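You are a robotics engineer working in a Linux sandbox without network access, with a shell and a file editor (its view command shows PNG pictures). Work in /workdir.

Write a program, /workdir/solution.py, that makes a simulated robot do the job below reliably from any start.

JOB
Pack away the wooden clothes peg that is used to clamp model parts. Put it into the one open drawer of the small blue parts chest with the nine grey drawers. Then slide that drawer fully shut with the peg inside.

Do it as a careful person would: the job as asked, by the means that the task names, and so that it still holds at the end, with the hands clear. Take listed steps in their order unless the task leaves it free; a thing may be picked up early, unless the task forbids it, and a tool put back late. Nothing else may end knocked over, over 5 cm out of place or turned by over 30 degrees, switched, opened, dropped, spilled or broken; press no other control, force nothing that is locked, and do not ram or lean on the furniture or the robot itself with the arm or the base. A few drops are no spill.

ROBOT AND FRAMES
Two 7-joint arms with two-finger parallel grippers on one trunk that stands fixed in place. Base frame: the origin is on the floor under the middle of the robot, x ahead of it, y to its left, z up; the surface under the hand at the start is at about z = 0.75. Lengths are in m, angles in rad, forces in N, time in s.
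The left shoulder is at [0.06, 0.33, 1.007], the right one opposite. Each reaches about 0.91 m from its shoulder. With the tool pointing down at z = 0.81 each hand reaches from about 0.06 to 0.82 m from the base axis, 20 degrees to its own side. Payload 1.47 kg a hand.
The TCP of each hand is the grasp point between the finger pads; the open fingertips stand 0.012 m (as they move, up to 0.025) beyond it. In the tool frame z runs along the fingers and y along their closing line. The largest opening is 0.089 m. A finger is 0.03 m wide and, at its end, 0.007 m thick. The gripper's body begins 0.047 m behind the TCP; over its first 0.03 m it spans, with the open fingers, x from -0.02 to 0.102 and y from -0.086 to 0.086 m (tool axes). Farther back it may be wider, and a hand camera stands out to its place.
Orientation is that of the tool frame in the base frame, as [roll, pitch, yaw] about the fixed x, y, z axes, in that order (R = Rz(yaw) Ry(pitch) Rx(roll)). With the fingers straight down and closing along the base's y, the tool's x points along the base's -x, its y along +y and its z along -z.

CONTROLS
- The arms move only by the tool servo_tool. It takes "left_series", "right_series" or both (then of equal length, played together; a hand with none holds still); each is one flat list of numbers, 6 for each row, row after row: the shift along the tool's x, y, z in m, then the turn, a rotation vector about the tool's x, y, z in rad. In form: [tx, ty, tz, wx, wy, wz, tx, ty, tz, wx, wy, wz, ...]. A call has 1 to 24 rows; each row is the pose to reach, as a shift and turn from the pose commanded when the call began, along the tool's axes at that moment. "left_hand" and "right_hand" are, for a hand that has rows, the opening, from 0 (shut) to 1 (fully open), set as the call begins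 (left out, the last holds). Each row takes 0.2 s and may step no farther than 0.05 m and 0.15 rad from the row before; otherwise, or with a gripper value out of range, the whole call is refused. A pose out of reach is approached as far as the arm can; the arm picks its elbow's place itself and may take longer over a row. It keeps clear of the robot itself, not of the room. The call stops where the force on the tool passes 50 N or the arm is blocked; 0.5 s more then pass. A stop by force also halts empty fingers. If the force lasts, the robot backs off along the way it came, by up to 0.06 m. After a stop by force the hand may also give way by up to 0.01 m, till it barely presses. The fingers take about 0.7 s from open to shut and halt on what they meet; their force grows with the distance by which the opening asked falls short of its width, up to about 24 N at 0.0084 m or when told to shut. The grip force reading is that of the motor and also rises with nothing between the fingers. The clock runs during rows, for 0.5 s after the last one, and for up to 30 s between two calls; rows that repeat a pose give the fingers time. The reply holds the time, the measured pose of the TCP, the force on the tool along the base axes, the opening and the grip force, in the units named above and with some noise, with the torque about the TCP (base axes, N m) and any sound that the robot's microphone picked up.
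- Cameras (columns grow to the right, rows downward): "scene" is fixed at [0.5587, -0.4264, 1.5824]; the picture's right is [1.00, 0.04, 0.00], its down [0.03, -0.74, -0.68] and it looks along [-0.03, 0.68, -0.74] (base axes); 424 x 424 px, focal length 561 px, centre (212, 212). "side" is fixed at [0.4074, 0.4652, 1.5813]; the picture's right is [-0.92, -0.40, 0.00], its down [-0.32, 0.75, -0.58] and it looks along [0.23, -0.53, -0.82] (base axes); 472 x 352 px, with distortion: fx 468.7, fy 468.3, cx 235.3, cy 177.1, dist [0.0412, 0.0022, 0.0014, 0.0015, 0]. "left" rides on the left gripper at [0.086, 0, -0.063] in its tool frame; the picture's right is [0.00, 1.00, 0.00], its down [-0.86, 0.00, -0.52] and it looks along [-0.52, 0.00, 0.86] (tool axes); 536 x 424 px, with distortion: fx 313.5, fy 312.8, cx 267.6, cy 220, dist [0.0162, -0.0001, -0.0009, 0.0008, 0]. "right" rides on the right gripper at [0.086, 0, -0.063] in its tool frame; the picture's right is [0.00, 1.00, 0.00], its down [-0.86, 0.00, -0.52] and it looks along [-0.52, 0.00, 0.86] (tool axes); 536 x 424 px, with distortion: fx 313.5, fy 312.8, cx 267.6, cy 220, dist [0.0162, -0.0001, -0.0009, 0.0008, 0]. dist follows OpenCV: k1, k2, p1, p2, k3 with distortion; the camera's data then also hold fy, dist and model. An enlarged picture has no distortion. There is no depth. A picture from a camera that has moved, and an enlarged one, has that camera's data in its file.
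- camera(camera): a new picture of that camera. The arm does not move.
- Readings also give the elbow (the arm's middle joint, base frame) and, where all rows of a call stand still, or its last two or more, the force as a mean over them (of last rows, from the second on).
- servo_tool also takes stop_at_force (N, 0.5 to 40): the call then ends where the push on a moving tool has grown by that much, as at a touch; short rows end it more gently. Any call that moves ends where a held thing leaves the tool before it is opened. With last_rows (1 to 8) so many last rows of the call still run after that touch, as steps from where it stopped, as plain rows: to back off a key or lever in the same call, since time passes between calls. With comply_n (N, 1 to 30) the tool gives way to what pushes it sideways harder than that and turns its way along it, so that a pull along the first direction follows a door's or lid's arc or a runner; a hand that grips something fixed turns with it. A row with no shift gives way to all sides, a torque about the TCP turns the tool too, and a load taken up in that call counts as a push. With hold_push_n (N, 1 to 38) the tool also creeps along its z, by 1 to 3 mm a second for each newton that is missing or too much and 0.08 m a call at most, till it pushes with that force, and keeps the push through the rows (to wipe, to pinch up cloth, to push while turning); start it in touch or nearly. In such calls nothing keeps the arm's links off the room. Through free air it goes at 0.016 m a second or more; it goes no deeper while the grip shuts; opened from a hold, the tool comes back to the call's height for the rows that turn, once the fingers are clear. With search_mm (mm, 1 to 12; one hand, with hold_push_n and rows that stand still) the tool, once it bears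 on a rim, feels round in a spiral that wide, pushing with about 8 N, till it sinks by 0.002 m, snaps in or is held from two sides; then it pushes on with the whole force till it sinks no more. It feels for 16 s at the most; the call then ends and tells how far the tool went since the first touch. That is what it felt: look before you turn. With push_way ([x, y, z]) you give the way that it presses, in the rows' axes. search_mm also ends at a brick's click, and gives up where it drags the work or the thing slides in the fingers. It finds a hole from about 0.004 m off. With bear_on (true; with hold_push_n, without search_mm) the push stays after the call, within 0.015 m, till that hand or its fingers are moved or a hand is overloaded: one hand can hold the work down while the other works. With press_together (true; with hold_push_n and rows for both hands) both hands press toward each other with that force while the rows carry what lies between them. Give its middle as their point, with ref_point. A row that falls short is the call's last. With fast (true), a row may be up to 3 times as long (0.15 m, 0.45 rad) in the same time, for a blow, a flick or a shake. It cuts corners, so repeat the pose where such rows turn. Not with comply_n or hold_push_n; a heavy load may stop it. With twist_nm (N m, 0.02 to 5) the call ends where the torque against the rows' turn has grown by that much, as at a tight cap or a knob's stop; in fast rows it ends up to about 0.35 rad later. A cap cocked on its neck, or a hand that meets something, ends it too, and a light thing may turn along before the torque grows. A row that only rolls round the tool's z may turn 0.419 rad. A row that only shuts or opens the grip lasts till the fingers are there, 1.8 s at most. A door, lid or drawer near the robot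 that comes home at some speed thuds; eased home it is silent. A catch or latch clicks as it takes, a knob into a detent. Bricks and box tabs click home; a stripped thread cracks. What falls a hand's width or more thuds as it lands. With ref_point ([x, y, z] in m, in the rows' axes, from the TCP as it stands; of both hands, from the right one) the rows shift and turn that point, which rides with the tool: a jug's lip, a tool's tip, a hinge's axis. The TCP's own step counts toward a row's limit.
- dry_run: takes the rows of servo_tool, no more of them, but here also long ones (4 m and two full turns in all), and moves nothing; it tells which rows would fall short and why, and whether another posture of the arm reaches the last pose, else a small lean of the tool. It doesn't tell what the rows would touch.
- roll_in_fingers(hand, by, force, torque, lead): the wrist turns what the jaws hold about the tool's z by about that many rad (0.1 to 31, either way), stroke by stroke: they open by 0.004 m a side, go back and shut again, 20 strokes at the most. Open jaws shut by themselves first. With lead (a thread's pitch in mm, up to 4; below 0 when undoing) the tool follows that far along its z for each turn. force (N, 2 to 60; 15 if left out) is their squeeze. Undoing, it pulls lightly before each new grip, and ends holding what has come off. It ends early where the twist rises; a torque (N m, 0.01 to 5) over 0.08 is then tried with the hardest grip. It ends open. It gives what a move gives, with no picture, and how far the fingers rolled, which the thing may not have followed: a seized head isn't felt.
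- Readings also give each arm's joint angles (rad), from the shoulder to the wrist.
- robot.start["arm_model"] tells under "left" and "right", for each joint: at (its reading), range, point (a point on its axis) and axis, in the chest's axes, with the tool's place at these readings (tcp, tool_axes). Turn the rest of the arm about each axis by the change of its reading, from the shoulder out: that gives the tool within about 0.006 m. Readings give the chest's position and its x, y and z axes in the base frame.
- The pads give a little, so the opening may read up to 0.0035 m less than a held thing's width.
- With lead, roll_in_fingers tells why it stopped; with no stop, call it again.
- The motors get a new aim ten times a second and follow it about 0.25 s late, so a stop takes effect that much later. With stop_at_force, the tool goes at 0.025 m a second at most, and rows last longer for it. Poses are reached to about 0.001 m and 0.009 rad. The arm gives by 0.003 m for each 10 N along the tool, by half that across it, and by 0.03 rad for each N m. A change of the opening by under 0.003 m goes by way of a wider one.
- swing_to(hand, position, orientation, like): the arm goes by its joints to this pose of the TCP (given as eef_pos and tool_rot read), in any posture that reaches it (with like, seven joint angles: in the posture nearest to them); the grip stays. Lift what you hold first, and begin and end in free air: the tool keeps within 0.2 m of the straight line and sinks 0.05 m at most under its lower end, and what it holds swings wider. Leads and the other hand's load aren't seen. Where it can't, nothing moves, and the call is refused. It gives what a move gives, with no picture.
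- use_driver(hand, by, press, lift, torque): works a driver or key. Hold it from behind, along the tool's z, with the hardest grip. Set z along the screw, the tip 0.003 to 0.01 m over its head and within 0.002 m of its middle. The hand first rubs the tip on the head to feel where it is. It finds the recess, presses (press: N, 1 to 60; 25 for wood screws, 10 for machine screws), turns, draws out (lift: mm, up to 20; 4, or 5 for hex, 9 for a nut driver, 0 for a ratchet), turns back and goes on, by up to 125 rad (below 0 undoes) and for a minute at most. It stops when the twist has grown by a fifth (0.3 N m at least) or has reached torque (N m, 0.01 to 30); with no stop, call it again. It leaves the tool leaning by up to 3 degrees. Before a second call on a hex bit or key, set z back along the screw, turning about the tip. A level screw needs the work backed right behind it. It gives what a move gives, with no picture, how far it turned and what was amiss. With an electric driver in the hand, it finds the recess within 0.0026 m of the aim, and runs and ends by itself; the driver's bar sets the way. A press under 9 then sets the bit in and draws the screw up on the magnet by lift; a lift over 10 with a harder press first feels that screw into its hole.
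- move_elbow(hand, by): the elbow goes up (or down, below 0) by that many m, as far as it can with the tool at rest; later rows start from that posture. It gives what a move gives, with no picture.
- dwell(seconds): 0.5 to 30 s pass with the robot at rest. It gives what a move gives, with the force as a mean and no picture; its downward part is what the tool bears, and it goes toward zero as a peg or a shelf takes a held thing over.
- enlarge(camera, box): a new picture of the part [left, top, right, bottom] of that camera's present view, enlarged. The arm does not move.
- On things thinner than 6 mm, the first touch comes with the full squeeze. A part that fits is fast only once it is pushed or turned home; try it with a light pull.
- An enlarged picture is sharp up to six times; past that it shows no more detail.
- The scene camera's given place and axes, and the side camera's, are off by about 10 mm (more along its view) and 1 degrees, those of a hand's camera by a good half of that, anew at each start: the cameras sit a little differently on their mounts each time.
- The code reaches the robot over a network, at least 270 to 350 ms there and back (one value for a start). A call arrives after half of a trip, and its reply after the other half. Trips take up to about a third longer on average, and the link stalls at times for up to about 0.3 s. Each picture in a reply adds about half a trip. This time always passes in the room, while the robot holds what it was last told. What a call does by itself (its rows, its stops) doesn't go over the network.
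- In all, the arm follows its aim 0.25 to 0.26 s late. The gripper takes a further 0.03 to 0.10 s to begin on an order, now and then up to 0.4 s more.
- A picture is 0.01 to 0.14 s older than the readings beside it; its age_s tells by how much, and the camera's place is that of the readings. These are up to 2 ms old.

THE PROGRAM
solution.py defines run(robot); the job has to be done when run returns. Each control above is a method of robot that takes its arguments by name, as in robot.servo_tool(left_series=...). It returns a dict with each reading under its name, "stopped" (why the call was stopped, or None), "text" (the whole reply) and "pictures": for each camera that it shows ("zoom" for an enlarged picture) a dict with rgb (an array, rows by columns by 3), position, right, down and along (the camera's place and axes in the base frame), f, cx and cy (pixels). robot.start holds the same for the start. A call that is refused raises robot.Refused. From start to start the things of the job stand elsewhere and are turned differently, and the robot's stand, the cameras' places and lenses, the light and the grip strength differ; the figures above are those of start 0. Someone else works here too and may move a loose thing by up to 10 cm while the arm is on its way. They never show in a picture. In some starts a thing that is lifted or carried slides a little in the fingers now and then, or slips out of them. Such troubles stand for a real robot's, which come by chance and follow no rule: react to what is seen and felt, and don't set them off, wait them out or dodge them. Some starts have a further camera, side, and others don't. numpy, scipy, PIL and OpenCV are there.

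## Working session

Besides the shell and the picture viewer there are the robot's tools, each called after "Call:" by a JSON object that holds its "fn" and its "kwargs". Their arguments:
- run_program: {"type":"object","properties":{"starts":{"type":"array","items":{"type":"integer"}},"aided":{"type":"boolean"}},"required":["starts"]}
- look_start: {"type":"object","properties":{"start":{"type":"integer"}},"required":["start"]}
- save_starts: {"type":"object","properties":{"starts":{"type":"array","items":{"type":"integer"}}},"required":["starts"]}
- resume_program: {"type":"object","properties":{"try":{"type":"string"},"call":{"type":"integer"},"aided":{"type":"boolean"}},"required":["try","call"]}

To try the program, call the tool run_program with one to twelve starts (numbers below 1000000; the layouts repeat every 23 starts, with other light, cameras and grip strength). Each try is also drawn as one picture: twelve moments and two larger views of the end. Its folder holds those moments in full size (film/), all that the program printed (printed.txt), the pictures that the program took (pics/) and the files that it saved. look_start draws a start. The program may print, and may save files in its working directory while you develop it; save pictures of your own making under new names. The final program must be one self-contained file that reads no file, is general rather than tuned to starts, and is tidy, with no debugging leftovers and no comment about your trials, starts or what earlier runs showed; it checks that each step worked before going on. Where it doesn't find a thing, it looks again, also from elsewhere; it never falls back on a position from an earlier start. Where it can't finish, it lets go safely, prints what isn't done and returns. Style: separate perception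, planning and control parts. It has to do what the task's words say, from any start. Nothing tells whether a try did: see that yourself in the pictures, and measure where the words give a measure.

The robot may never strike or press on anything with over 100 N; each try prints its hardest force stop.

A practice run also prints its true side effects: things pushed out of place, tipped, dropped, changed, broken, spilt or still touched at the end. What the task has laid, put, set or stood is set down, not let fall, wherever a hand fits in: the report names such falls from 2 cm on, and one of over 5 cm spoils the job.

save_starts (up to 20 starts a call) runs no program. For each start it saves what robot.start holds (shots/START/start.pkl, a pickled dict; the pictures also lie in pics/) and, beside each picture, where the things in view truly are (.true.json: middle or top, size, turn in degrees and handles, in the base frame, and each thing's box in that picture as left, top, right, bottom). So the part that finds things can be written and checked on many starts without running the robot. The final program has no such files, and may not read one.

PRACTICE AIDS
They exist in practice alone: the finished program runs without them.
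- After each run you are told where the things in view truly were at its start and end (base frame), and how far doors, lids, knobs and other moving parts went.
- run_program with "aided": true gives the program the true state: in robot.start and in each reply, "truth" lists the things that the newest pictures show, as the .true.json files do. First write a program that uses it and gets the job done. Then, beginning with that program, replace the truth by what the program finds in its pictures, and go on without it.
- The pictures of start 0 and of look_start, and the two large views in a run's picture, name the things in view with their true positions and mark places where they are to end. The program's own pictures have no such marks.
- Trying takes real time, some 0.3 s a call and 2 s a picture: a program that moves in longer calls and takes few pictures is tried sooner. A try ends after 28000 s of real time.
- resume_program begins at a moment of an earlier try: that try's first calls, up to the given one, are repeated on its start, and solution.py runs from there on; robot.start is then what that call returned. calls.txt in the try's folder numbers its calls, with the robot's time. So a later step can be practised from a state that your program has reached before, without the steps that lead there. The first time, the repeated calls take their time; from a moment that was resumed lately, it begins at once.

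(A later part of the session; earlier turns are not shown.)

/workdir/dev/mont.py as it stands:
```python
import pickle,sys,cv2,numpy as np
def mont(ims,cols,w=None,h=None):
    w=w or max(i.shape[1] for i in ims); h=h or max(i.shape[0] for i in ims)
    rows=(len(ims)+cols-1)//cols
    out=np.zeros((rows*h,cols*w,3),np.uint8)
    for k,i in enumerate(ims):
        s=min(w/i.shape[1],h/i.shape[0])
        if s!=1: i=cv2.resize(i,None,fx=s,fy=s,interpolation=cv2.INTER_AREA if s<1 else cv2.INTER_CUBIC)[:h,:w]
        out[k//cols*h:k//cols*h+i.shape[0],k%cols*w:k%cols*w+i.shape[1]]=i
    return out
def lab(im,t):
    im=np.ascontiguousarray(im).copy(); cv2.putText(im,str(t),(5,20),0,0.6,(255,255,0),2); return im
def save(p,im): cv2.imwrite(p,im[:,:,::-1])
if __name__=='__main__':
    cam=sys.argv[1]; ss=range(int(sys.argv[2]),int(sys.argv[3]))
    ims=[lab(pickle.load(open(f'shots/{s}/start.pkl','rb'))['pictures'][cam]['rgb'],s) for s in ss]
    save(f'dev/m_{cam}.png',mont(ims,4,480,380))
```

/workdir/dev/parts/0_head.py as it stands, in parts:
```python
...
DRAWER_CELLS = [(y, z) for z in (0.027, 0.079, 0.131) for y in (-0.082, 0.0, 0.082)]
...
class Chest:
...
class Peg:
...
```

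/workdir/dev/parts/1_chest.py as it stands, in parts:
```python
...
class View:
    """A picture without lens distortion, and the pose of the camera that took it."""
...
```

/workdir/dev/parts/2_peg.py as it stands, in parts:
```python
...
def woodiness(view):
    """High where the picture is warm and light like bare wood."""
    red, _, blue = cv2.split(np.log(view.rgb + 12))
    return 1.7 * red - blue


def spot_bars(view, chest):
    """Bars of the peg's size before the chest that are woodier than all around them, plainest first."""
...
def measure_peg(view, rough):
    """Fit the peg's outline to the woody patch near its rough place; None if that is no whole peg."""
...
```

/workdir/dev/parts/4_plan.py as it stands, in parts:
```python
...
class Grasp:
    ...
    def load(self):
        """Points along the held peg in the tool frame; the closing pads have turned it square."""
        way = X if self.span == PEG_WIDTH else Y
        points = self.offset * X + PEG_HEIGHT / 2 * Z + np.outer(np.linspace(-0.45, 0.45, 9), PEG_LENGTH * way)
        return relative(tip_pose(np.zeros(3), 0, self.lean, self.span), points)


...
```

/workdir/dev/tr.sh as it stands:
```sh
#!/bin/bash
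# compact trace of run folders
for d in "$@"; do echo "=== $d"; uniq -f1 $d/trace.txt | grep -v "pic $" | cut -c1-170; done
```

```bash
cd /workdir; cat dev/parts/5_control.py dev/parts/6_job.py; cat dev/trace.py
```

```text
# ======================================================================================
# Control
# ======================================================================================

class Setback(Exception):
    """A step didn't work, and may be tried again."""


class Arm:
    MAX_ROWS = 24

    def __init__(self, robot, name):
        self.robot, self.name = robot, name
        self.side = 1 if name == "left" else -1
        self.read(robot.start)

    def read(self, reply):
        rotation = Rotation.from_euler("xyz", reply[f"{self.name}_tool_rot"]).as_matrix()
        self.pose = make_pose(reply[f"{self.name}_eef_pos"], rotation)
        self.width = reply[f"{self.name}_grip_width"]

    def servo(self, rows, opening=None, **options):
        """Play rows; why the call stopped, or None."""
        options[f"{self.name}_series"] = np.ravel(rows).tolist()
        if opening is not None:
            options[f"{self.name}_hand"] = float(np.clip(opening / FULL_OPENING, 0, 1))
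        reply = self.robot.servo_tool(**options)
        self.read(reply)
        return reply["stopped"]

    def reaches(self, poses):
        picks = np.linspace(0, len(poses) - 1, min(len(poses), self.MAX_ROWS)).round().astype(int)
        rows = [difference(self.pose, poses[pick]) for pick in picks]
        return "short" not in self.robot.dry_run(**{f"{self.name}_series": np.ravel(rows).tolist()})["text"]

    def follow(self, legs, opening=None, step=0.04):
        """Move through lists of poses, pausing at the end of each so as not to cut the corner."""
        path, last = [], self.pose
        for leg in legs:
            if len(leg) > 1 or abs(difference(last, leg[0])).max() > 1e-4:
                for pose in leg:
                    path += line(last, pose, step)
                    last = pose
                path.append(last)
        while path:
            path = line(self.pose, path[0], 1.1 * step) + path[1:]
            poses, path = path[:self.MAX_ROWS], path[self.MAX_ROWS:]
            stopped = self.servo([difference(self.pose, pose) for pose in poses], opening)
            if stopped:
                raise Setback(f"a move of the {self.name} arm stopped: {stopped}")

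    def move(self, goal, step=0.02):
        self.follow([[goal]], step=step)

    def settle(self, goal):
        """Move to a pose nearby and correct what the move leaves over."""
        for _ in range(3):
            self.move(goal)
            miss = difference(self.pose, goal)
            if np.linalg.norm(miss[:3]) < 0.0012:
                break
        if np.linalg.norm(miss[:3]) > 0.004 or np.linalg.norm(miss[3:]) > 0.04:
            raise Setback(f"the {self.name} hand falls short of its goal")

    def creep(self, shift, step, force):
        """Shift the tool slowly till the push on it has grown by a force; whether it stopped early."""
        count = max(1, int(np.ceil(np.linalg.norm(shift) / step)))
        row = np.r_[shift @ self.pose[:3, :3] / count, np.zeros(3)]
        for done in range(0, count, self.MAX_ROWS):
            if self.servo(np.outer(np.arange(min(count - done, self.MAX_ROWS)) + 1, row), stop_at_force=force):
                return True
        return False

    def set_opening(self, opening):
        self.servo(np.zeros((5, 6)), opening)

    def picture(self):
        return self.robot.camera(camera=self.name)["pictures"][self.name]


# ======================================================================================
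# The job
# ======================================================================================

TRIES = 14
TOUCH = 2.5  # N; the chest is light and slides at about twice this
SHUT_GAP, AJAR_PULL, LEAST_PULL, OPEN_PULL = 0.002, 0.02, 0.083, 0.089
CHANGE_COST = 2.5


class GiveUp(Exception):
    """The job can't be finished."""


class Job:
    def __init__(self, robot):
        self.robot = robot
        self.arms = [Arm(robot, "left"), Arm(robot, "right")]
        self.arm = None  # the one at work; the other rests
        self.mount = None  # the mount error of its camera
        self.stuck = set()  # arms that found no way to the peg where it lies
        self.chest = None
        self.clutter = np.empty((0, 3))
        self.last_peg = None  # where the peg was last seen or let go
        self.doubted_peg = None
        self.grasp = None  # while the peg is in the hand
        self.maybe_in_drawer = False
        self.in_drawer = False

    # ---- Moving ----

    @property
    def room(self):
        return Room(self.chest, self.clutter)

    def shape(self, opening=None):
        return hand_shape(opening or self.arm.width, self.grasp.load() if self.grasp else ())

    def withdraw(self):
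        _, corner, end = self.room.way_out(self.arm.pose, self.shape())
        if np.linalg.norm(end[:3, 3] - self.arm.pose[:3, 3]) > 0.005:
            self.arm.follow([[corner], [end]], step=0.02)

    def travel(self, goal, opening=None, beyond=()):
        """Go to a pose by way of the open, where alone the fingers change.

        False, with the hand in the open, if that pose or one of those beyond it is out of reach."""
        self.withdraw()
        legs = self.room.way_in(self.arm.pose, goal, self.shape(opening))
        if not self.arm.reaches([*itertools.chain(*legs), *beyond]):
            return False
        self.arm.follow(legs, opening, step=0.025 if self.grasp else 0.04)
        return True

    def carry(self, goal):
        """Take the peg to a pose, straight if that is clear, and make sure that it is still held."""
        path = line(self.arm.pose, goal)
        if self.room.clearance(path, self.shape()) > 0.01 and self.arm.reaches(path):
            self.arm.move(goal, step=0.025)
        elif not self.travel(goal):
            raise Setback("the arm can't carry the peg there")
        if not self.holds_peg():
            raise Setback("the peg slipped out of the fingers")

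    def holds_peg(self):
        return self.grasp is not None and abs(self.arm.width - self.grasp.span) < 0.006

    def take_arm(self, arm):
        if self.arm:
            self.withdraw()
        for other in self.arms:
            if other is not arm:
                other.move(rest_pose(other.side), step=0.04)
        self.arm = arm
        self.survey_chest()

    # ---- Looking ----

    def look(self):
        return View(self.arm.picture(), self.mount)

    def look_from(self, poses):
        """A view from each of the poses that the arm reaches, taken only when it is asked for."""
        opening = None if self.grasp else FULL_OPENING
        for pose in poses:
            if self.travel(self.room.in_the_open(pose, self.shape(opening)), opening):
                yield self.look()

    def look_around(self):
        """Find the chest and, if it shows, the peg roughly, and set the better placed arm to work."""
        views = [View(self.robot.start["pictures"][arm.name]) for arm in self.arms]
        self.chest = spot_chest(views)
        for heading, arm in itertools.product((0, 25), self.arms):
            if self.chest is None:
                arm.move(overview_pose(arm.side, heading), step=0.04)
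                self.chest = spot_chest([View(arm.picture())])
        if self.chest is None:
            raise GiveUp("the chest isn't to be seen")
        self.last_peg = next((peg for view in views for peg in spot_pegs(view, self.chest)), None)
        self.take_arm(min(self.arms, key=lambda arm: arm_cost(self.room, self.last_peg, arm.side) if self.last_peg
                          else -arm.side * self.chest.origin[1]))

    def survey_chest(self):
        """Measure the chest, find its open drawer and calibrate the camera."""
        self.mount = np.zeros(6)
        for _ in range(3):
            views = list(self.look_from(survey_poses(self.chest, self.arm.side)))
            fit = len(views) >= 3 and fit_chest(views, self.chest)
            if fit:
                self.chest, self.mount = fit
                return
            rough = spot_chest(views) or self.chest
            self.chest = replace(self.chest, origin=rough.origin, yaw=rough.yaw)
        raise GiveUp("the chest can't be measured")

    def inspect_drawer(self):
        """Measure the chest and its drawer anew; the view that showed them."""
        for _ in range(2):
            for view in self.look_from(drawer_view_poses(self.chest, self.arm.side)):
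                fit = fit_chest([view], self.chest, self.mount)
                if fit:
                    self.chest = fit[0]
                    return view
            self.survey_chest()
        raise GiveUp("the drawer can't be seen")

    def sees_peg_in_drawer(self):
        if peg_shows_in_drawer(self.inspect_drawer(), self.chest):
            return True
        others = self.look_from(drawer_view_poses(self.chest, self.arm.side)[1:])
        return any(peg_shows_in_drawer(view, self.chest) for view in others)

    def examine(self, rough):
        """Map what stands around a likely peg; the peg if two of the views agree on it, else None."""
        views = list(self.look_from(stereo_poses(self.chest, rough.centre, self.arm.side)))
        if len(views) < 2:
            return None
        self.clutter = clutter_columns(map_clutter(views), self.chest)
        bars = [bar for bar in spot_bars(views[-1], self.chest) if bar.distance(rough) < 0.13]
        for bar in sorted(bars, key=rough.distance):
            pegs = [peg for peg in (measure_peg(view, bar) for view in views) if peg]
            for one, other in itertools.combinations(pegs, 2):
                if one.distance(other) < 0.003:
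                    return Peg((one.centre + other.centre) / 2, (one.yaw + other.yaw) / 2)
        return None

    def likely_pegs(self):
        """Where the peg may be: first where it was last, then whatever views across the desk show."""
        targets = search_targets(self.chest)
        if self.last_peg:
            yield self.last_peg
            targets.sort(key=lambda target: np.linalg.norm(target - self.last_peg.centre))
        for view in self.look_from([desk_view_pose(self.chest, target, self.arm.side) for target in targets]):
            yield from spot_pegs(view, self.chest)[:2]

    def find_peg(self):
        for rough in self.likely_pegs():
            peg = self.examine(rough)
            if peg:
                if self.last_peg and peg.distance(self.last_peg) > 0.01:
                    self.stuck.clear()
                self.last_peg = peg
                return peg
        raise GiveUp("the peg isn't to be seen")

    # ---- The peg ----

    def approach(self, peg):
        """Bring the open fingers over the peg in the best grasp that the arm reaches; None if none."""
        for _, grasp in itertools.islice(plan_grasps(self.room, peg, self.arm.side), 30):
            if self.travel(grasp.hover(), grasp.opening, [grasp.pose(-0.003)]):
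                return grasp
        return None

    def touch_down(self, grasp):
        """Lower the pads from the hover onto the desk; whether they got there."""
        self.arm.settle(grasp.pose(0.014))
        return self.arm.creep(-0.02 * Z, 0.001, TOUCH) and self.arm.pose[2, 3] < grasp.pose(0.005)[2, 3]

    def pick(self, peg, grasp):
        seen = measure_peg(self.look(), peg)
        checked_twice = self.doubted_peg and self.doubted_peg.distance(peg) < 0.004
        if not (seen and seen.distance(peg) < 0.008) and not checked_twice:
            self.doubted_peg = peg
            raise Setback("the peg no longer shows where it was")
        if self.touch_down(grasp):
            growth = finger_reach(grasp.span) - finger_reach(grasp.opening)
            self.arm.move(shifted(self.arm.pose, (0.001 + growth * np.cos(np.radians(grasp.lean))) * Z))
            self.arm.set_opening(0.0)
            self.grasp = grasp
            if not self.holds_peg():
                self.arm.set_opening(grasp.opening)
                self.grasp = None
        self.arm.move(grasp.hover(), step=0.01)
        if not self.holds_peg():
            raise Setback("the fingers didn't get the peg")

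    def put_on_desk(self):
        down = plan_set_down(self.room, self.grasp, self.arm.side)
        self.carry(down.hover())
        self.touch_down(replace(down, opening=down.span))
        self.arm.set_opening(down.opening)
        self.grasp = None
        self.last_peg = Peg(down.spot + PEG_HEIGHT / 2 * Z, down.heading)
        self.stuck.clear()
        self.arm.move(down.hover(), step=0.01)

    def put_in_drawer(self):
        """Set the peg down on the drawer's floor. It stays in the hand if it doesn't get there."""
        above = CHEST_HEIGHT + 0.014 - relative(self.chest.pose, self.chest.drawer_floor())[2]
        self.carry(self.room.in_the_open(stow_pose(self.chest, above), self.shape()))
        fit = fit_chest([self.look()], self.chest, self.mount)
        if not fit or np.linalg.norm(fit[0].drawer_floor() - self.chest.drawer_floor()) > 0.004:
            self.inspect_drawer()
        self.maybe_in_drawer = True
        for inward in (0.0, -0.007, 0.007):
            self.carry(stow_pose(self.chest, above, inward))
            self.arm.settle(stow_pose(self.chest, above - 0.006, inward))
            if not self.arm.creep((0.014 - above) * Z, 0.002, TOUCH):
                self.arm.creep(-0.013 * Z, 0.001, TOUCH)
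            if self.arm.pose[2, 3] < stow_pose(self.chest, 0.012)[2, 3] or not self.holds_peg():
                self.arm.set_opening(PEG_WIDTH + 0.010)
                self.grasp = None
            self.arm.move(stow_pose(self.chest, above, inward), step=0.01)
            if self.grasp is None:
                self.last_peg = Peg(place(self.chest.pose, [-0.1, self.chest.cell[0], PEG_HEIGHT / 2]), 0.0)
                return
        raise Setback("the peg doesn't go down into the drawer")

    def let_go(self):
        """Set down what is held, and take the hand into the open."""
        try:
            if self.holds_peg():
                self.put_on_desk()
        except Setback as setback:
            print(f"While setting the peg down, {setback}.")
        if self.grasp and not self.holds_peg():
            self.grasp = None
            self.last_peg = Peg(np.r_[self.arm.pose[:2, 3], DESK_Z + PEG_HEIGHT / 2], 0.0)
        self.withdraw()

    # ---- The drawer ----

    def slide_drawer(self, pull):
        """Push the drawer in, or draw it out by its knob, to this pull, and measure where it ends."""
        inward, start = self.chest.inward, self.chest.pull
        if not self.travel(push_pose(self.chest, start + 0.03), KNOB_OPENING, [push_pose(self.chest, pull)]):
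            raise GiveUp("the drawer is out of reach")
        self.chest = replace(self.chest, pull=max(start, pull))
        self.arm.settle(push_pose(self.chest, start + 0.005))
        if pull > start:
            self.arm.set_opening(2 * KNOB_RADIUS - 0.006)
            self.arm.creep((start - pull) * inward, 0.002, 2 * TOUCH)
            self.arm.set_opening(KNOB_OPENING)
        else:
            self.arm.creep((start + 0.005 - max(pull, min(start, 0.008))) * inward, 0.004, 1.2 * TOUCH)
            if pull == 0:
                self.arm.creep(0.012 * inward, 0.0005, 0.8 * TOUCH)
        self.arm.move(push_pose(self.chest, self.chest.pull + 0.035))
        self.inspect_drawer()

    def shut_drawer(self):
        for _ in range(3):
            self.slide_drawer(0.0)
            if self.chest.pull <= SHUT_GAP:
                return
        raise GiveUp(f"the drawer stays {self.chest.pull * 1000:.0f} mm open")

    # ---- All of it ----

    def advance(self):
        """Take the peg a step on: into the drawer if it can be, else to where it is easier to take."""
        peg = self.find_peg()
        by_chest, drawer_open = relative(self.chest.pose, peg.centre)[0] > -0.18, self.chest.pull >= LEAST_PULL
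        if not drawer_open and not by_chest:
            return self.slide_drawer(OPEN_PULL)
        costs = {arm: np.inf if arm in self.stuck else arm_cost(self.room, peg, arm.side) + CHANGE_COST * (arm != self.arm)
                 for arm in self.arms}
        best = min(costs, key=costs.get)
        if costs[best] == np.inf:
            if not (drawer_open and by_chest):
                raise GiveUp("no grasp of the peg is free and in reach")
            self.stuck.clear()
            return self.slide_drawer(AJAR_PULL)
        if best is not self.arm:
            return self.take_arm(best)
        grasp = self.approach(peg)
        if grasp is None:
            return self.stuck.add(self.arm)
        self.pick(peg, grasp)
        if grasp.fits_drawer and drawer_open and reaches_drawer(self.chest, self.arm.side):
            return self.put_in_drawer()
        return self.put_on_desk()

    def work(self):
        self.look_around()
        for _ in range(TRIES):
            try:
                if self.maybe_in_drawer:
                    self.in_drawer, self.maybe_in_drawer = self.sees_peg_in_drawer(), False
                if self.in_drawer:
                    return self.shut_drawer()
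                self.advance()
            except Setback as setback:
                print(f"Trying again: {setback}.")
                self.let_go()
        raise GiveUp("the tries are used up")


def run(robot):
    job = Job(robot)
    try:
        job.work()
        print("Done: the peg lies in the drawer and the drawer is shut.")
    except (GiveUp, Setback, robot.Refused) as reason:
        left = "the drawer isn't shut" if job.in_drawer else "the peg isn't in the drawer and the drawer isn't shut"
        print(f"Not done: {left}, as {reason}.")
        if job.arm:
            with contextlib.suppress(Setback, robot.Refused):
                job.let_go()


# ---- development trace ----
import time as _time
_run=run
_LOG=[]
def _fmt(v):
    if isinstance(v,Peg): return 'Peg(%s,%.0f)'%(np.round(v.centre[:2],4).tolist(),v.yaw)
    if isinstance(v,Grasp): return 'Grasp(h%.0f l%.0f o%.3f s%.3f off%.3f)'%(v.heading,v.lean,v.opening,v.span,v.offset)
    if isinstance(v,(bool,float,int,np.bool_)): return str(v)
    return ''
class _R:
    def __init__(s,r): s.r=r; s.start=r.start; s.Refused=r.Refused; s.n=0; s.last=r.start; s.truth={}
    def __getattr__(s,k):
        def f(**a):
            s.n+=1; o=getattr(s.r,k)(**a)
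            if 'clock' in o and k!='camera': s.last=o
            if k=='dry_run' and 'short' in o['text']: _LOG.append('     #%d dry: %s'%(s.n,o['text'][o['text'].find('('):][:90]))
            if o.get('stopped') and 'as much as was asked' not in o['stopped']: _LOG.append('     #%d stop: %s'%(s.n,o['stopped'][:90]))
            if o.get('heard'): _LOG.append('     #%d heard: %s'%(s.n,o['heard']))
            if 'stop_at_force' in a:
                h='left' if 'left_series' in a else 'right'
                _LOG.append('     #%d creep %s to %s'%(s.n,'STOP' if o['stopped'] else 'free',o[h+'_eef_pos']))
            if k=='camera':
                t={t['name']:t for t in o.get('truth',[])}.get('clothes peg'); h=a['camera']
                x=''
                if t:
                    P=make_pose(s.last[h+'_eef_pos'],Rotation.from_euler('xyz',s.last[h+'_tool_rot']).as_matrix())
                    x='true peg %s %s tilt %s'%(t['centre'],t['yaw'],t['tilt'])
                    if s.last[h+'_grip_width']<0.02: x+=' in tool %s'%relative(P,t['centre']).round(4).tolist()
                _LOG.append('     #%d pic %s'%(s.n,x))
            return o
        return f
def _wrap(name):
    f=getattr(Job,name)
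    def g(self,*a,**k):
        r=self.arm.robot; n=r.n; t=_time.process_time(); out='EXC'
        try:
            v=f(self,*a,**k); out=_fmt(v); return v
        except Exception as e:
            out='EXC '+str(e); raise
        finally:
            h=self.arm.name
            x=''
            if name in('survey_chest','inspect_drawer'): x='chest %s %.1f pull %.4f'%(self.chest.origin.round(4).tolist(),self.chest.yaw,self.chest.pull)
            if name in('approach','touch_down','pick','let_go','put_in_drawer'): x='tcp %s w %.4f J7 %.2f elz %.2f'%(self.arm.pose[:3,3].round(4).tolist(),self.arm.width,r.last[h+'_joint angles'][6],r.last[h+'_elbow'][2])
            _LOG.append('%s(%s) #%d-%d t=%.0f -> %s | %s %s'%(name,','.join(_fmt(x) for x in a) if name in('examine','slide_drawer') else '',n,r.n,r.last['clock'],out[:60],h[0],x))
            if name=='examine': np.save('clutter_%d.npy'%n,self.clutter.astype(np.float32))
            if name=='survey_chest' and self.mount is not None: np.save('mount_%s.npy'%h,self.mount)
            open('trace.txt','w').write('\n'.join(_LOG)+'\n')
    setattr(Job,name,g)
for _n in ('survey_chest','inspect_drawer','sees_peg_in_drawer','examine','approach','touch_down','pick','put_on_desk','put_in_drawer','slide_drawer','let_go'): _wrap(_n)
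def run(robot):
    _run(_R(robot))
```

```bash
cd /workdir; dev/tr.sh runs/011_start{4,9,17,10}; cat dev/lib.py; ls runs/011_start10 runs/011_start10/pics
```

```text
=== runs/011_start4
     #4 pic true peg [0.665, -0.003, 0.755] 66.0 tilt 0
survey_chest() #1-13 t=20 ->  | l chest [0.8012, 0.0944, 0.7499] -0.1 pull 0.0900
     #16 pic true peg [0.665, -0.003, 0.755] 66.0 tilt 0
examine(Peg([0.6647, -0.0118],67)) #13-22 t=30 -> Peg([0.6655, -0.004],65) | l 
approach() #22-24 t=38 -> Grasp(h50 l35 o0.045 s0.012 off0.000) | l tcp [0.6555, -0.016, 0.8122] w 0.0453 J7 -1.50 elz 1.12
     #25 pic true peg [0.613, -0.05, 0.755] 65.0 tilt 0
pick() #24-25 t=38 -> EXC the peg no longer shows where it was | l tcp [0.6555, -0.016, 0.8122] w 0.0453 J7 -1.50 elz 1.12
let_go() #25-26 t=41 ->  | l tcp [0.6136, -0.0156, 0.8791] w 0.0453 J7 -1.49 elz 1.17
     #29 pic true peg [0.613, -0.05, 0.755] 65.0 tilt 0
examine(Peg([0.6655, -0.004],65)) #26-35 t=48 -> Peg([0.6121, -0.0509],66) | l 
approach() #35-37 t=58 -> Grasp(h66 l35 o0.034 s0.012 off0.000) | l tcp [0.6092, -0.065, 0.813] w 0.0337 J7 -1.23 elz 1.05
     #38 pic true peg [0.613, -0.05, 0.755] 65.0 tilt 0
     #42 creep STOP to [0.6108, -0.0517, 0.7788]
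touch_down() #38-42 t=67 -> True | l tcp [0.6108, -0.0517, 0.7788] w 0.0337 J7 -1.22 elz 1.06
pick() #37-45 t=72 ->  | l tcp [0.6049, -0.0643, 0.813] w 0.0121 J7 -1.22 elz 1.06
     #48 pic true peg [0.629, 0.012, 0.928] 0.0 tilt 1 in tool [0.0135, -0.0001, 0.0217]
     #52 creep free to [0.7559, 0.0126, 0.8996]
     #53 creep STOP to [0.7558, 0.0125, 0.8937]
put_in_drawer() #45-55 t=94 ->  | l tcp [0.7558, 0.0133, 0.9538] w 0.0220 J7 -2.51 elz 1.20
     #59 pic true peg [0.757, 0.013, 0.868] 0.0 tilt 0
inspect_drawer() #55-59 t=99 ->  | l chest [0.8009, 0.0948, 0.7496] -0.2 pull 0.0895
sees_peg_in_drawer() #55-59 t=99 -> True | l 
     #63 creep free to [0.7642, 0.012, 0.8874]
     #64 heard: thud
     #64 creep STOP to [0.7719, 0.0129, 0.8871]
     #69 pic true peg [0.848, 0.013, 0.868] 0.0 tilt 0
inspect_drawer() #65-69 t=121 ->  | l chest [0.8016, 0.0944, 0.7497] 0.1 pull 0.0000
slide_drawer(0.0) #59-69 t=121 ->  | l 
=== runs/011_start9
     #4 pic true peg [0.677, -0.116, 0.755] 58.0 tilt 0
survey_chest() #1-13 t=19 ->  | l chest [0.8497, 0.0951, 0.7505] 0.1 pull 0.0905
     #14 dry: (row 6: the arm is stretched; short by 0.005 m and 0.017 rad; no clear posture reaches the
     #15 dry: (row 6: the arm is stretched; short by 0.012 m and 0.035 rad; no clear posture reaches the
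     #16 dry: (row 7: the arm is stretched; short by 0.007 m and 0.017 rad; no clear posture reaches the
examine(Peg([0.6697, -0.121],56)) #13-16 t=19 ->  | l 
     #17 dry: (row 8: the arm is stretched; short by 0.038 m and 0.052 rad; no clear posture reaches the
     #20 pic true peg [0.677, -0.116, 0.755] 58.0 tilt 0
     #21 dry: (row 3: the arm is stretched; short by 0.027 m and 0.0 rad; no clear posture reaches the l
     #24 pic true peg [0.677, -0.116, 0.755] 58.0 tilt 0
examine(Peg([0.6786, -0.1155],58)) #20-27 t=32 -> Peg([0.6766, -0.1167],58) | l 
     #31 pic true peg [0.677, -0.116, 0.755] 58.0 tilt 0
survey_chest() #28-40 t=54 ->  | r chest [0.8489, 0.0946, 0.7499] 0.0 pull 0.0900
     #43 pic true peg [0.677, -0.116, 0.755] 58.0 tilt 0
examine(Peg([0.6766, -0.1167],58)) #40-49 t=64 -> Peg([0.6761, -0.1164],59) | r 
approach() #49-51 t=75 -> Grasp(h-91 l35 o0.059 s0.012 off0.000) | r tcp [0.6751, -0.1038, 0.8075] w 0.0586 J7 -1.16 elz 1.04
     #52 pic true peg [0.659, -0.046, 0.755] 48.0 tilt 0
pick() #51-52 t=75 -> EXC the peg no longer shows where it was | r tcp [0.6751, -0.1038, 0.8075] w 0.0586 J7 -1.16 elz 1.04
let_go() #52-53 t=78 ->  | r tcp [0.631, -0.1019, 0.8772] w 0.0586 J7 -1.20 elz 1.13
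     #56 pic true peg [0.659, -0.046, 0.755] 48.0 tilt 0
examine(Peg([0.6761, -0.1164],59)) #53-62 t=86 -> Peg([0.6579, -0.0449],48) | r 
approach() #62-64 t=95 -> Grasp(h18 l35 o0.059 s0.012 off0.000) | r tcp [0.6468, -0.0505, 0.8138] w 0.0585 J7 -2.78 elz 1.22
     #65 pic true peg [0.659, -0.046, 0.755] 48.0 tilt 0
pick() #64-65 t=95 -> EXC the peg no longer shows where it was | r tcp [0.6468, -0.0505, 0.8138] w 0.0585 J7 -2.78 elz 1.22
let_go() #65-66 t=97 ->  | r tcp [0.6456, -0.0491, 0.8769] w 0.0585 J7 -2.68 elz 1.25
     #69 pic true peg [0.659, -0.046, 0.755] 48.0 tilt 0
examine(Peg([0.6579, -0.0449],48)) #66-75 t=105 -> Peg([0.6585, -0.0459],49) | r 
approach() #75-77 t=113 -> Grasp(h19 l35 o0.059 s0.012 off0.000) | r tcp [0.6468, -0.0509, 0.8102] w 0.0589 J7 -2.61 elz 1.22
     #78 pic true peg [0.659, -0.046, 0.755] 48.0 tilt 0
     #81 creep STOP to [0.6597, -0.0465, 0.7761]
touch_down() #78-81 t=120 -> True | r tcp [0.6597, -0.0465, 0.7761] w 0.0589 J7 -2.59 elz 1.20
pick() #77-84 t=126 ->  | r tcp [0.6443, -0.0501, 0.8092] w 0.0126 J7 -2.58 elz 1.22
     #87 pic true peg [0.679, 0.015, 0.927] -2.0 tilt 2 in tool [0.0135, 0.0009, 0.022]
     #92 creep free to [0.8065, 0.012, 0.8997]
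     #93 creep STOP to [0.8059, 0.0124, 0.894]
put_in_drawer() #84-95 t=147 ->  | r tcp [0.8044, 0.0131, 0.9532] w 0.0224 J7 -2.53 elz 1.11
     #99 pic true peg [0.807, 0.013, 0.868] -1.0 tilt 0
inspect_drawer() #95-99 t=152 ->  | r chest [0.8483, 0.0949, 0.7506] -0.1 pull 0.0890
sees_peg_in_drawer() #95-99 t=152 -> True | r 
     #105 creep free to [0.8095, 0.0143, 0.8866]
     #106 creep free to [0.8217, 0.0135, 0.8875]
     #111 pic true peg [0.896, 0.013, 0.868] -1.0 tilt 0
inspect_drawer() #107-111 t=177 ->  | r chest [0.8484, 0.0947, 0.7502] -0.0 pull 0.0005
slide_drawer(0.0) #99-111 t=177 ->  | r 
=== runs/011_start17
     #4 pic true peg [0.734, 0.127, 0.755] 46.0 tilt 0
survey_chest() #1-13 t=20 ->  | l chest [0.8012, 0.0442, 0.7497] -0.1 pull 0.0905
     #16 pic true peg [0.734, 0.127, 0.755] 46.0 tilt 0
examine(Peg([0.7358, 0.1318],44)) #13-22 t=29 -> Peg([0.7355, 0.1253],45) | l 
approach() #22-24 t=39 -> Grasp(h45 l35 o0.023 s0.012 off0.000) | l tcp [0.7273, 0.1104, 0.8151] w 0.0225 J7 -1.69 elz 1.14
     #25 pic true peg [0.734, 0.127, 0.755] 46.0 tilt 0
     #28 creep STOP to [0.7352, 0.1243, 0.7792]
touch_down() #25-28 t=47 -> True | l tcp [0.7352, 0.1243, 0.7792] w 0.0225 J7 -1.67 elz 1.12
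pick() #24-31 t=52 ->  | l tcp [0.7235, 0.1142, 0.8142] w 0.0121 J7 -1.67 elz 1.15
     #35 pic true peg [0.627, -0.038, 0.929] 0.0 tilt 0 in tool [0.0136, -0.0005, 0.0208]
     #41 creep free to [0.7569, -0.0385, 0.9014]
     #42 creep STOP to [0.757, -0.0387, 0.8933]
put_in_drawer() #31-44 t=79 ->  | l tcp [0.7557, -0.0369, 0.9543] w 0.0220 J7 -2.46 elz 1.17
     #48 pic true peg [0.758, -0.038, 0.868] 0.0 tilt 0
inspect_drawer() #44-48 t=84 ->  | l chest [0.8014, 0.0446, 0.7493] 0.0 pull 0.0900
sees_peg_in_drawer() #44-48 t=84 -> True | l 
     #54 creep free to [0.7648, -0.0381, 0.8871]
     #55 creep STOP to [0.7718, -0.0379, 0.8874]
     #60 pic true peg [0.848, -0.039, 0.868] 0.0 tilt 0
inspect_drawer() #56-60 t=108 ->  | l chest [0.8013, 0.0443, 0.7496] 0.1 pull 0.0005
slide_drawer(0.0) #48-60 t=108 ->  | l 
=== runs/011_start10
     #4 pic true peg [0.243, 0.079, 0.755] -119.0 tilt 0
survey_chest() #1-13 t=20 ->  | l chest [0.8003, 0.0446, 0.7499] -0.2 pull 0.0905
     #16 pic true peg [0.243, 0.079, 0.755] -119.0 tilt 0
     #38 dry: (row 7: the arm is stretched; short by 0.033 m and 0.07 rad; no clear posture reaches the 
let_go() #38-38 t=52 ->  | l tcp [0.3252, -0.2023, 0.893] w 0.0890 J7 -2.09 elz 1.22
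import glob,pickle,json,sys,time,os
sys.path.insert(0,'/workdir/dev')
from mont import mont,lab,save
exec(compile(''.join(open(f).read() for f in sorted(glob.glob('/workdir/dev/parts/[0-8]*.py'))),'parts','exec'))
np.set_printoptions(precision=4,suppress=True,linewidth=170)
def start(s):
    d=pickle.load(open(f'/workdir/shots/{s}/start.pkl','rb')); T={}
    for f in glob.glob(f'/workdir/shots/{s}/pics/*.true.json'):
        for t in json.load(open(f))['things']: T[t['name']]=t
    return d,T
def true_chest(T):
    c=T['spares drawer']['centre']; return Chest(np.array([c[0]+0.028,c[1]+0.082,0.75]),0.,DRAWER_CELLS[6],0.09)
runs/011_start10:
calls.txt
film
film.png
mount_left.npy
pics
printed.txt
solution.py
trace.txt

runs/011_start10/pics:
000_left.json
000_left.png
000_right.json
000_right.png
000_scene.json
000_scene.png
000_side.json
000_side.png
005_left.json
005_left.png
009_left.json
009_left.png
012_left.json
012_left.png
016_left.json
016_left.png
020_left.json
020_left.png
023_left.json
023_left.png
027_left.json
027_left.png
030_left.json
030_left.png
034_left.json
034_left.png
037_left.json
037_left.png
041_left.json
041_left.png
045_left.json
045_left.png
```

```bash
cd /workdir; cat dev/mont.py; cat runs/011_start10/calls.txt | cut -c1-150 | head -50; python3 - <<'E'
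import sys; sys.path.insert(0,'dev')
from PIL import Image
import glob
fs=sorted(glob.glob('runs/011_start10/pics/0*_left.png'))
ims=[Image.open(f).convert('RGB').resize((402,318)) for f in fs]
W=4;H=(len(ims)+3)//4
m=Image.new('RGB',(402*W,318*H))
for i,im in enumerate(ims): m.paste(im,(402*(i%4),318*(i//4)))
m.save('dev/a.png'); print(fs)
E
```

```text
import pickle,sys,cv2,numpy as np
def mont(ims,cols,w=None,h=None):
    w=w or max(i.shape[1] for i in ims); h=h or max(i.shape[0] for i in ims)
    rows=(len(ims)+cols-1)//cols
    out=np.zeros((rows*h,cols*w,3),np.uint8)
    for k,i in enumerate(ims):
        s=min(w/i.shape[1],h/i.shape[0])
        if s!=1: i=cv2.resize(i,None,fx=s,fy=s,interpolation=cv2.INTER_AREA if s<1 else cv2.INTER_CUBIC)[:h,:w]
        out[k//cols*h:k//cols*h+i.shape[0],k%cols*w:k%cols*w+i.shape[1]]=i
    return out
def lab(im,t):
    im=np.ascontiguousarray(im).copy(); cv2.putText(im,str(t),(5,20),0,0.6,(255,255,0),2); return im
def save(p,im): cv2.imwrite(p,im[:,:,::-1])
if __name__=='__main__':
    cam=sys.argv[1]; ss=range(int(sys.argv[2]),int(sys.argv[3]))
    ims=[lab(pickle.load(open(f'shots/{s}/start.pkl','rb'))['pictures'][cam]['rgb'],s) for s in ss]
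    save(f'dev/m_{cam}.png',mont(ims,4,480,380))
1 7.6 s servo_tool
2 8.0 s dry_run
3 10.7 s servo_tool
4 11.1 s camera
5 11.6 s dry_run
6 14.0 s servo_tool
7 14.3 s camera
8 14.9 s dry_run
9 17.1 s servo_tool
10 17.4 s camera
11 18.0 s dry_run
12 20.1 s servo_tool
13 20.4 s camera
14 22.9 s dry_run
15 25.2 s servo_tool
16 25.6 s camera
17 26.6 s dry_run
18 28.4 s servo_tool
19 28.8 s camera
20 30.1 s dry_run
21 32.5 s servo_tool
22 32.8 s camera
23 34.0 s dry_run
24 36.2 s servo_tool
25 36.5 s camera
26 37.6 s dry_run
27 39.5 s servo_tool
28 39.8 s camera
29 41.2 s dry_run
30 43.8 s servo_tool
31 44.1 s camera
32 45.3 s dry_run
33 48.3 s servo_tool
34 48.6 s camera
35 50.2 s dry_run
36 52.0 s servo_tool
37 52.3 s camera
38 53.8 s dry_run
['runs/011_start10/pics/000_left.png', 'runs/011_start10/pics/005_left.png', 'runs/011_start10/pics/009_left.png', 'runs/011_start10/pics/012_left.png', 'runs/011_start10/pics/016_left.png', 'runs/011_start10/pics/020_left.png', 'runs/011_start10/pics/023_left.png', 'runs/011_start10/pics/027_left.png', 'runs/011_start10/pics/030_left.png', 'runs/011_start10/pics/034_left.png', 'runs/011_start10/pics/037_left.png', 'runs/011_start10/pics/041_left.png', 'runs/011_start10/pics/045_left.png']
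```

View /workdir/dev/a.png

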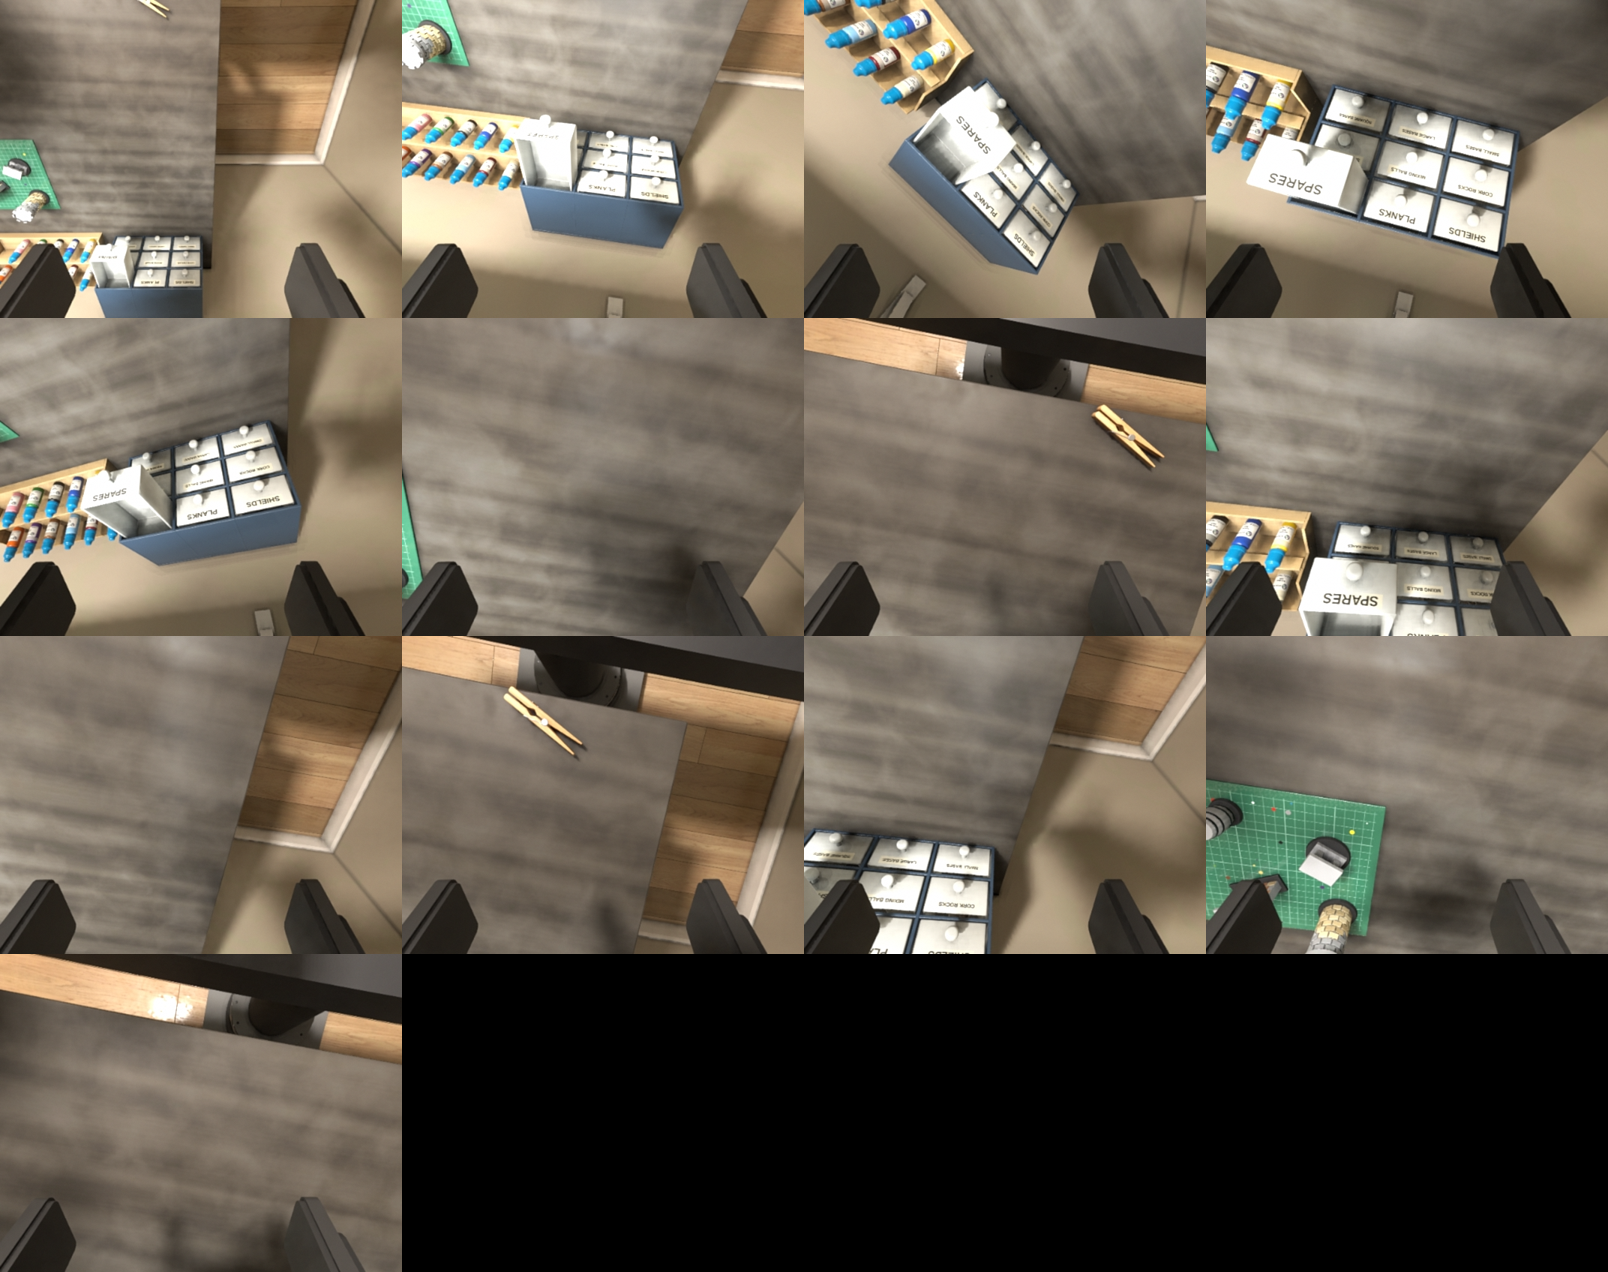

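```bash
cd /workdir; cat >> dev/lib.py <<'E'
def runpic(run,name):
    from PIL import Image
    j=json.load(open(f'/workdir/runs/{run}/pics/{name}.json')); j=dict(j.get('camera',j)) if isinstance(j.get('camera'),dict) else j
    j['rgb']=np.array(Image.open(f'/workdir/runs/{run}/pics/{name}.png').convert('RGB'))
    return j
E
cat runs/011_start10/pics/023_left.json; cat > dev/t.py <<'E'
from lib import *
m=np.load('/workdir/runs/011_start10/mount_left.npy')
ch=Chest(np.array([0.8003,0.0446,0.7499]),-0.2,DRAWER_CELLS[6],0.09)
ims=[]
for n in ('023_left','034_left'):
    v=View(runpic('011_start10',n),m)
    b=spot_bars(v,ch); print(n,b[:3])
    print([measure_peg(v,x) for x in b[:3]])
    print('from truth',measure_peg(v,Peg(np.array([0.243,0.079,0.755]),61)))
    w=woodiness(v); ims+= [v.rgb.astype(np.uint8),cv2.cvtColor(np.clip((w-2)*100,0,255).astype(np.uint8),cv2.COLOR_GRAY2RGB)]
save('/workdir/dev/a.png',mont(ims,2))
E
python3 dev/t.py
```

```text
{"position": [0.2712, -0.0348, 0.9833], "right": [-0.1748, 0.9846, -0.0028], "down": [0.9693, 0.1727, 0.1751], "along": [0.1728, 0.0279, -0.9845], "f": 313.5, "cx": 267.6, "cy": 220.0, "fy": 312.8, "dist": [0.0162, -0.0001, -0.0009, 0.0008, 0], "model": "radial", "age_s": 0.034}023_left [Peg(centre=array([0.158 , 0.0656, 0.7549]), yaw=90), Peg(centre=array([0.202 , 0.0876, 0.7549]), yaw=90), Peg(centre=array([0.4119, 0.2052, 0.7549]), yaw=20)]
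[None, None, None]
from truth None
034_left [Peg(centre=array([ 0.206 , -0.0024,  0.7549]), yaw=90), Peg(centre=array([0.16  , 0.2176, 0.7549]), yaw=90), Peg(centre=array([0.2013, 0.2562, 0.7549]), yaw=80)]
[None, None, None]
from truth None
```

View /workdir/dev/a.png

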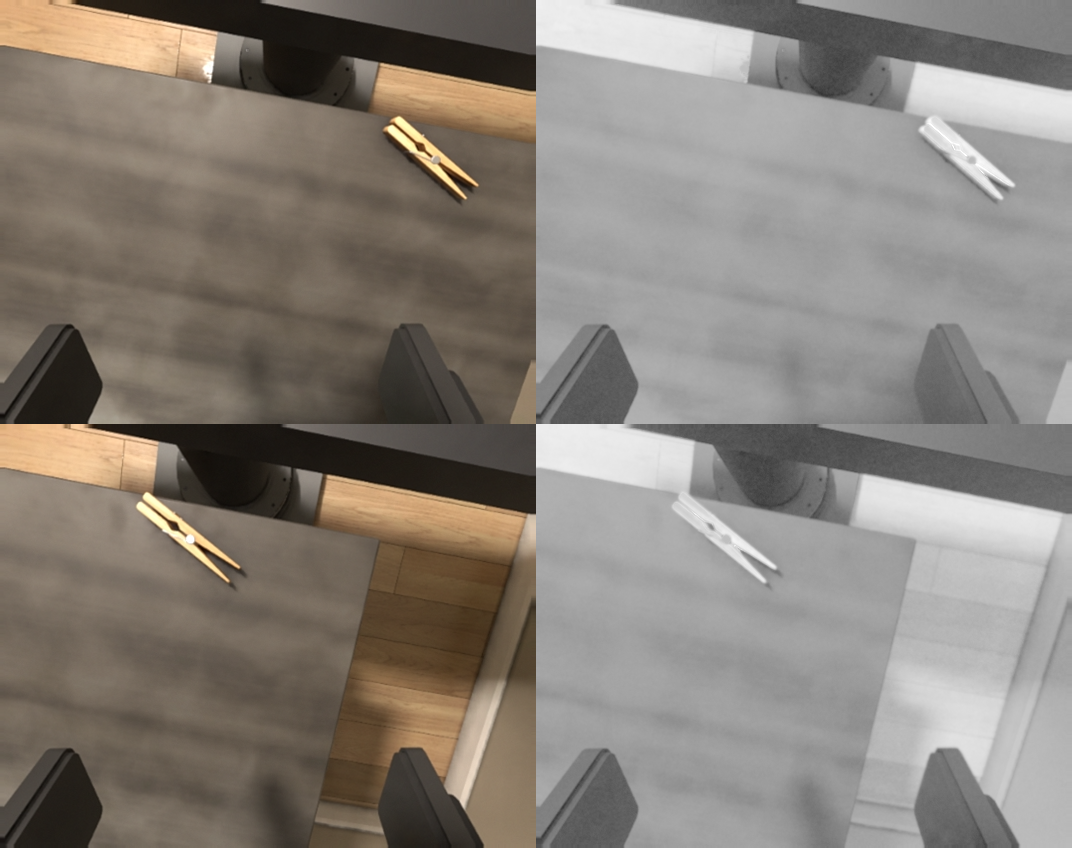

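```bash
cd /workdir; cat dev/mkset.py | head -30; python3 - <<'E'
import pickle
d=pickle.load(open('runs/007_start2/log.pkl','rb')); print(type(d),len(d)); 
x=d[0] if isinstance(d,list) else d
print(type(x), x.keys() if isinstance(x,dict) else [type(i) for i in x])
c=pickle.load(open('dev/cal007.pkl','rb')); print(type(c), list(c.items())[:1])
for e in d[:40]:
    print(e[0] if not isinstance(e,dict) else {k:(v if isinstance(v,(str,int,float)) else type(v).__name__) for k,v in e.items()})
E
cat runs/010_start22/trace.txt | cut -c1-150 | tail -32
```

```text
from lib import *
S=[]
for s in (2,5,6,8,11,14,16,19):
    d,T=start(s); L=pickle.load(open(f'/workdir/runs/007_start{s}/log.pkl','rb'))
    rough=spot_chest([View(d['pictures'][c]) for c in ('left','right')])
    ch,m=fit_chest([View(e['pic']) for e in L if e['tag'].startswith('survey')],rough)
    S.append((s,ch.__dict__,m))
pickle.dump(S,open('dev/cal007.pkl','wb'))
<class 'list'> 18
<class 'dict'> dict_keys(['tag', 'cam', 'pic', 'read', 'reply'])
     #4 pic true peg [0.359, 0.043, 0.755] -8.0 tilt 0
     #7 pic true peg [0.359, 0.043, 0.755] -8.0 tilt 0
     #10 pic true peg [0.359, 0.043, 0.755] -8.0 tilt 0
     #13 pic true peg [0.359, 0.043, 0.755] -8.0 tilt 0
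survey_chest() #1-13 t=21 cpu=3.1 -> None | right tcp [0.6042, 0.0178, 1.0235] w 0.0886 chest [0.8015, 0.0961, 0.7495] -0.1 pull 0.0905 J7 -2.96 elbow
     #17 pic true peg [0.359, 0.043, 0.755] -8.0 tilt 0
     #20 pic true peg [0.359, 0.043, 0.755] -8.0 tilt 0
     #23 pic true peg [0.359, 0.043, 0.755] -8.0 tilt 0
examine_peg(Peg([0.3567, 0.0403],171)) #14-23 t=32 cpu=2.8 -> Peg([0.3595, 0.0446],171) | right tcp [0.3006, 0.0284, 0.9131] w 0.0886 chest [0.8015, 0
approach(Peg([0.3595, 0.0446],171)) #23-25 t=39 cpu=0.9 -> Grasp(h-9 l30 o0.034 s0.012 off0.000) | right tcp [0.3494, 0.0481, 0.8151] w 0.0341 chest [
     #26 pic true peg [0.359, 0.043, 0.755] -8.0 tilt 0
touch_down(Grasp(h-9 l30 o0.034 s0.012 off0.000),0.034) #26-29 t=46 cpu=0.0 -> True | right tcp [0.3602, 0.0437, 0.779] w 0.0341 chest [0.8015, 0.0961
pick(Peg([0.3595, 0.0446],171),Grasp(h-9 l30 o0.034 s0.012 off0.000)) #25-32 t=52 cpu=0.1 -> None | right tcp [0.3491, 0.0463, 0.814] w 0.0120 chest [
carry() #32-34 t=56 cpu=0.1 -> None | right tcp [0.6296, 0.0144, 0.9526] w 0.0120 chest [0.8015, 0.0961, 0.7495] -0.1 pull 0.0905 J7 -2.24 elbow [0.18
     #35 pic true peg [0.629, 0.014, 0.928] 0.0 tilt 1 in tool [0.0128, -0.0006, 0.021]
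carry() #35-37 t=59 cpu=0.0 -> None | right tcp [0.761, 0.0125, 0.9516] w 0.0120 chest [0.8015, 0.0961, 0.7495] -0.1 pull 0.0905 J7 -2.48 elbow [0.279
put_in_drawer() #32-44 t=76 cpu=0.5 -> None | right tcp [0.7594, 0.0137, 0.9522] w 0.0225 chest [0.8015, 0.0961, 0.7495] -0.1 pull 0.0905 J7 -2.47 elb
     #48 pic true peg [0.757, 0.015, 0.868] 0.0 tilt 0
inspect_drawer() #44-48 t=81 cpu=0.7 ->  | right tcp [0.6121, 0.0347, 1.0861] w 0.0888 chest [0.8018, 0.0965, 0.7492] -0.0 pull 0.0900 J7 -2.34 elbow 
sees_peg_in_drawer() #44-48 t=81 cpu=0.7 -> True | right tcp [0.6121, 0.0347, 1.0861] w 0.0888 chest [0.8018, 0.0965, 0.7492] -0.0 pull 0.0900 J7 -2.3
     #59 pic true peg [0.877, 0.01, 0.868] 0.0 tilt 0
inspect_drawer() #55-59 t=104 cpu=0.6 ->  | right tcp [0.6094, 0.0361, 1.0881] w 0.0887 chest [0.8015, 0.0958, 0.7497] 0.1 pull 0.0000 J7 -2.33 elbow 
slide_drawer(0.0) #48-59 t=104 cpu=0.7 ->  | right tcp [0.6094, 0.0361, 1.0881] w 0.0887 chest [0.8015, 0.0958, 0.7497] 0.1 pull 0.0000 J7 -2.33 elbowTraceback (most recent call last):
  File "<stdin>", line 5, in <module>
AttributeError: 'list' object has no attribute 'items'
```

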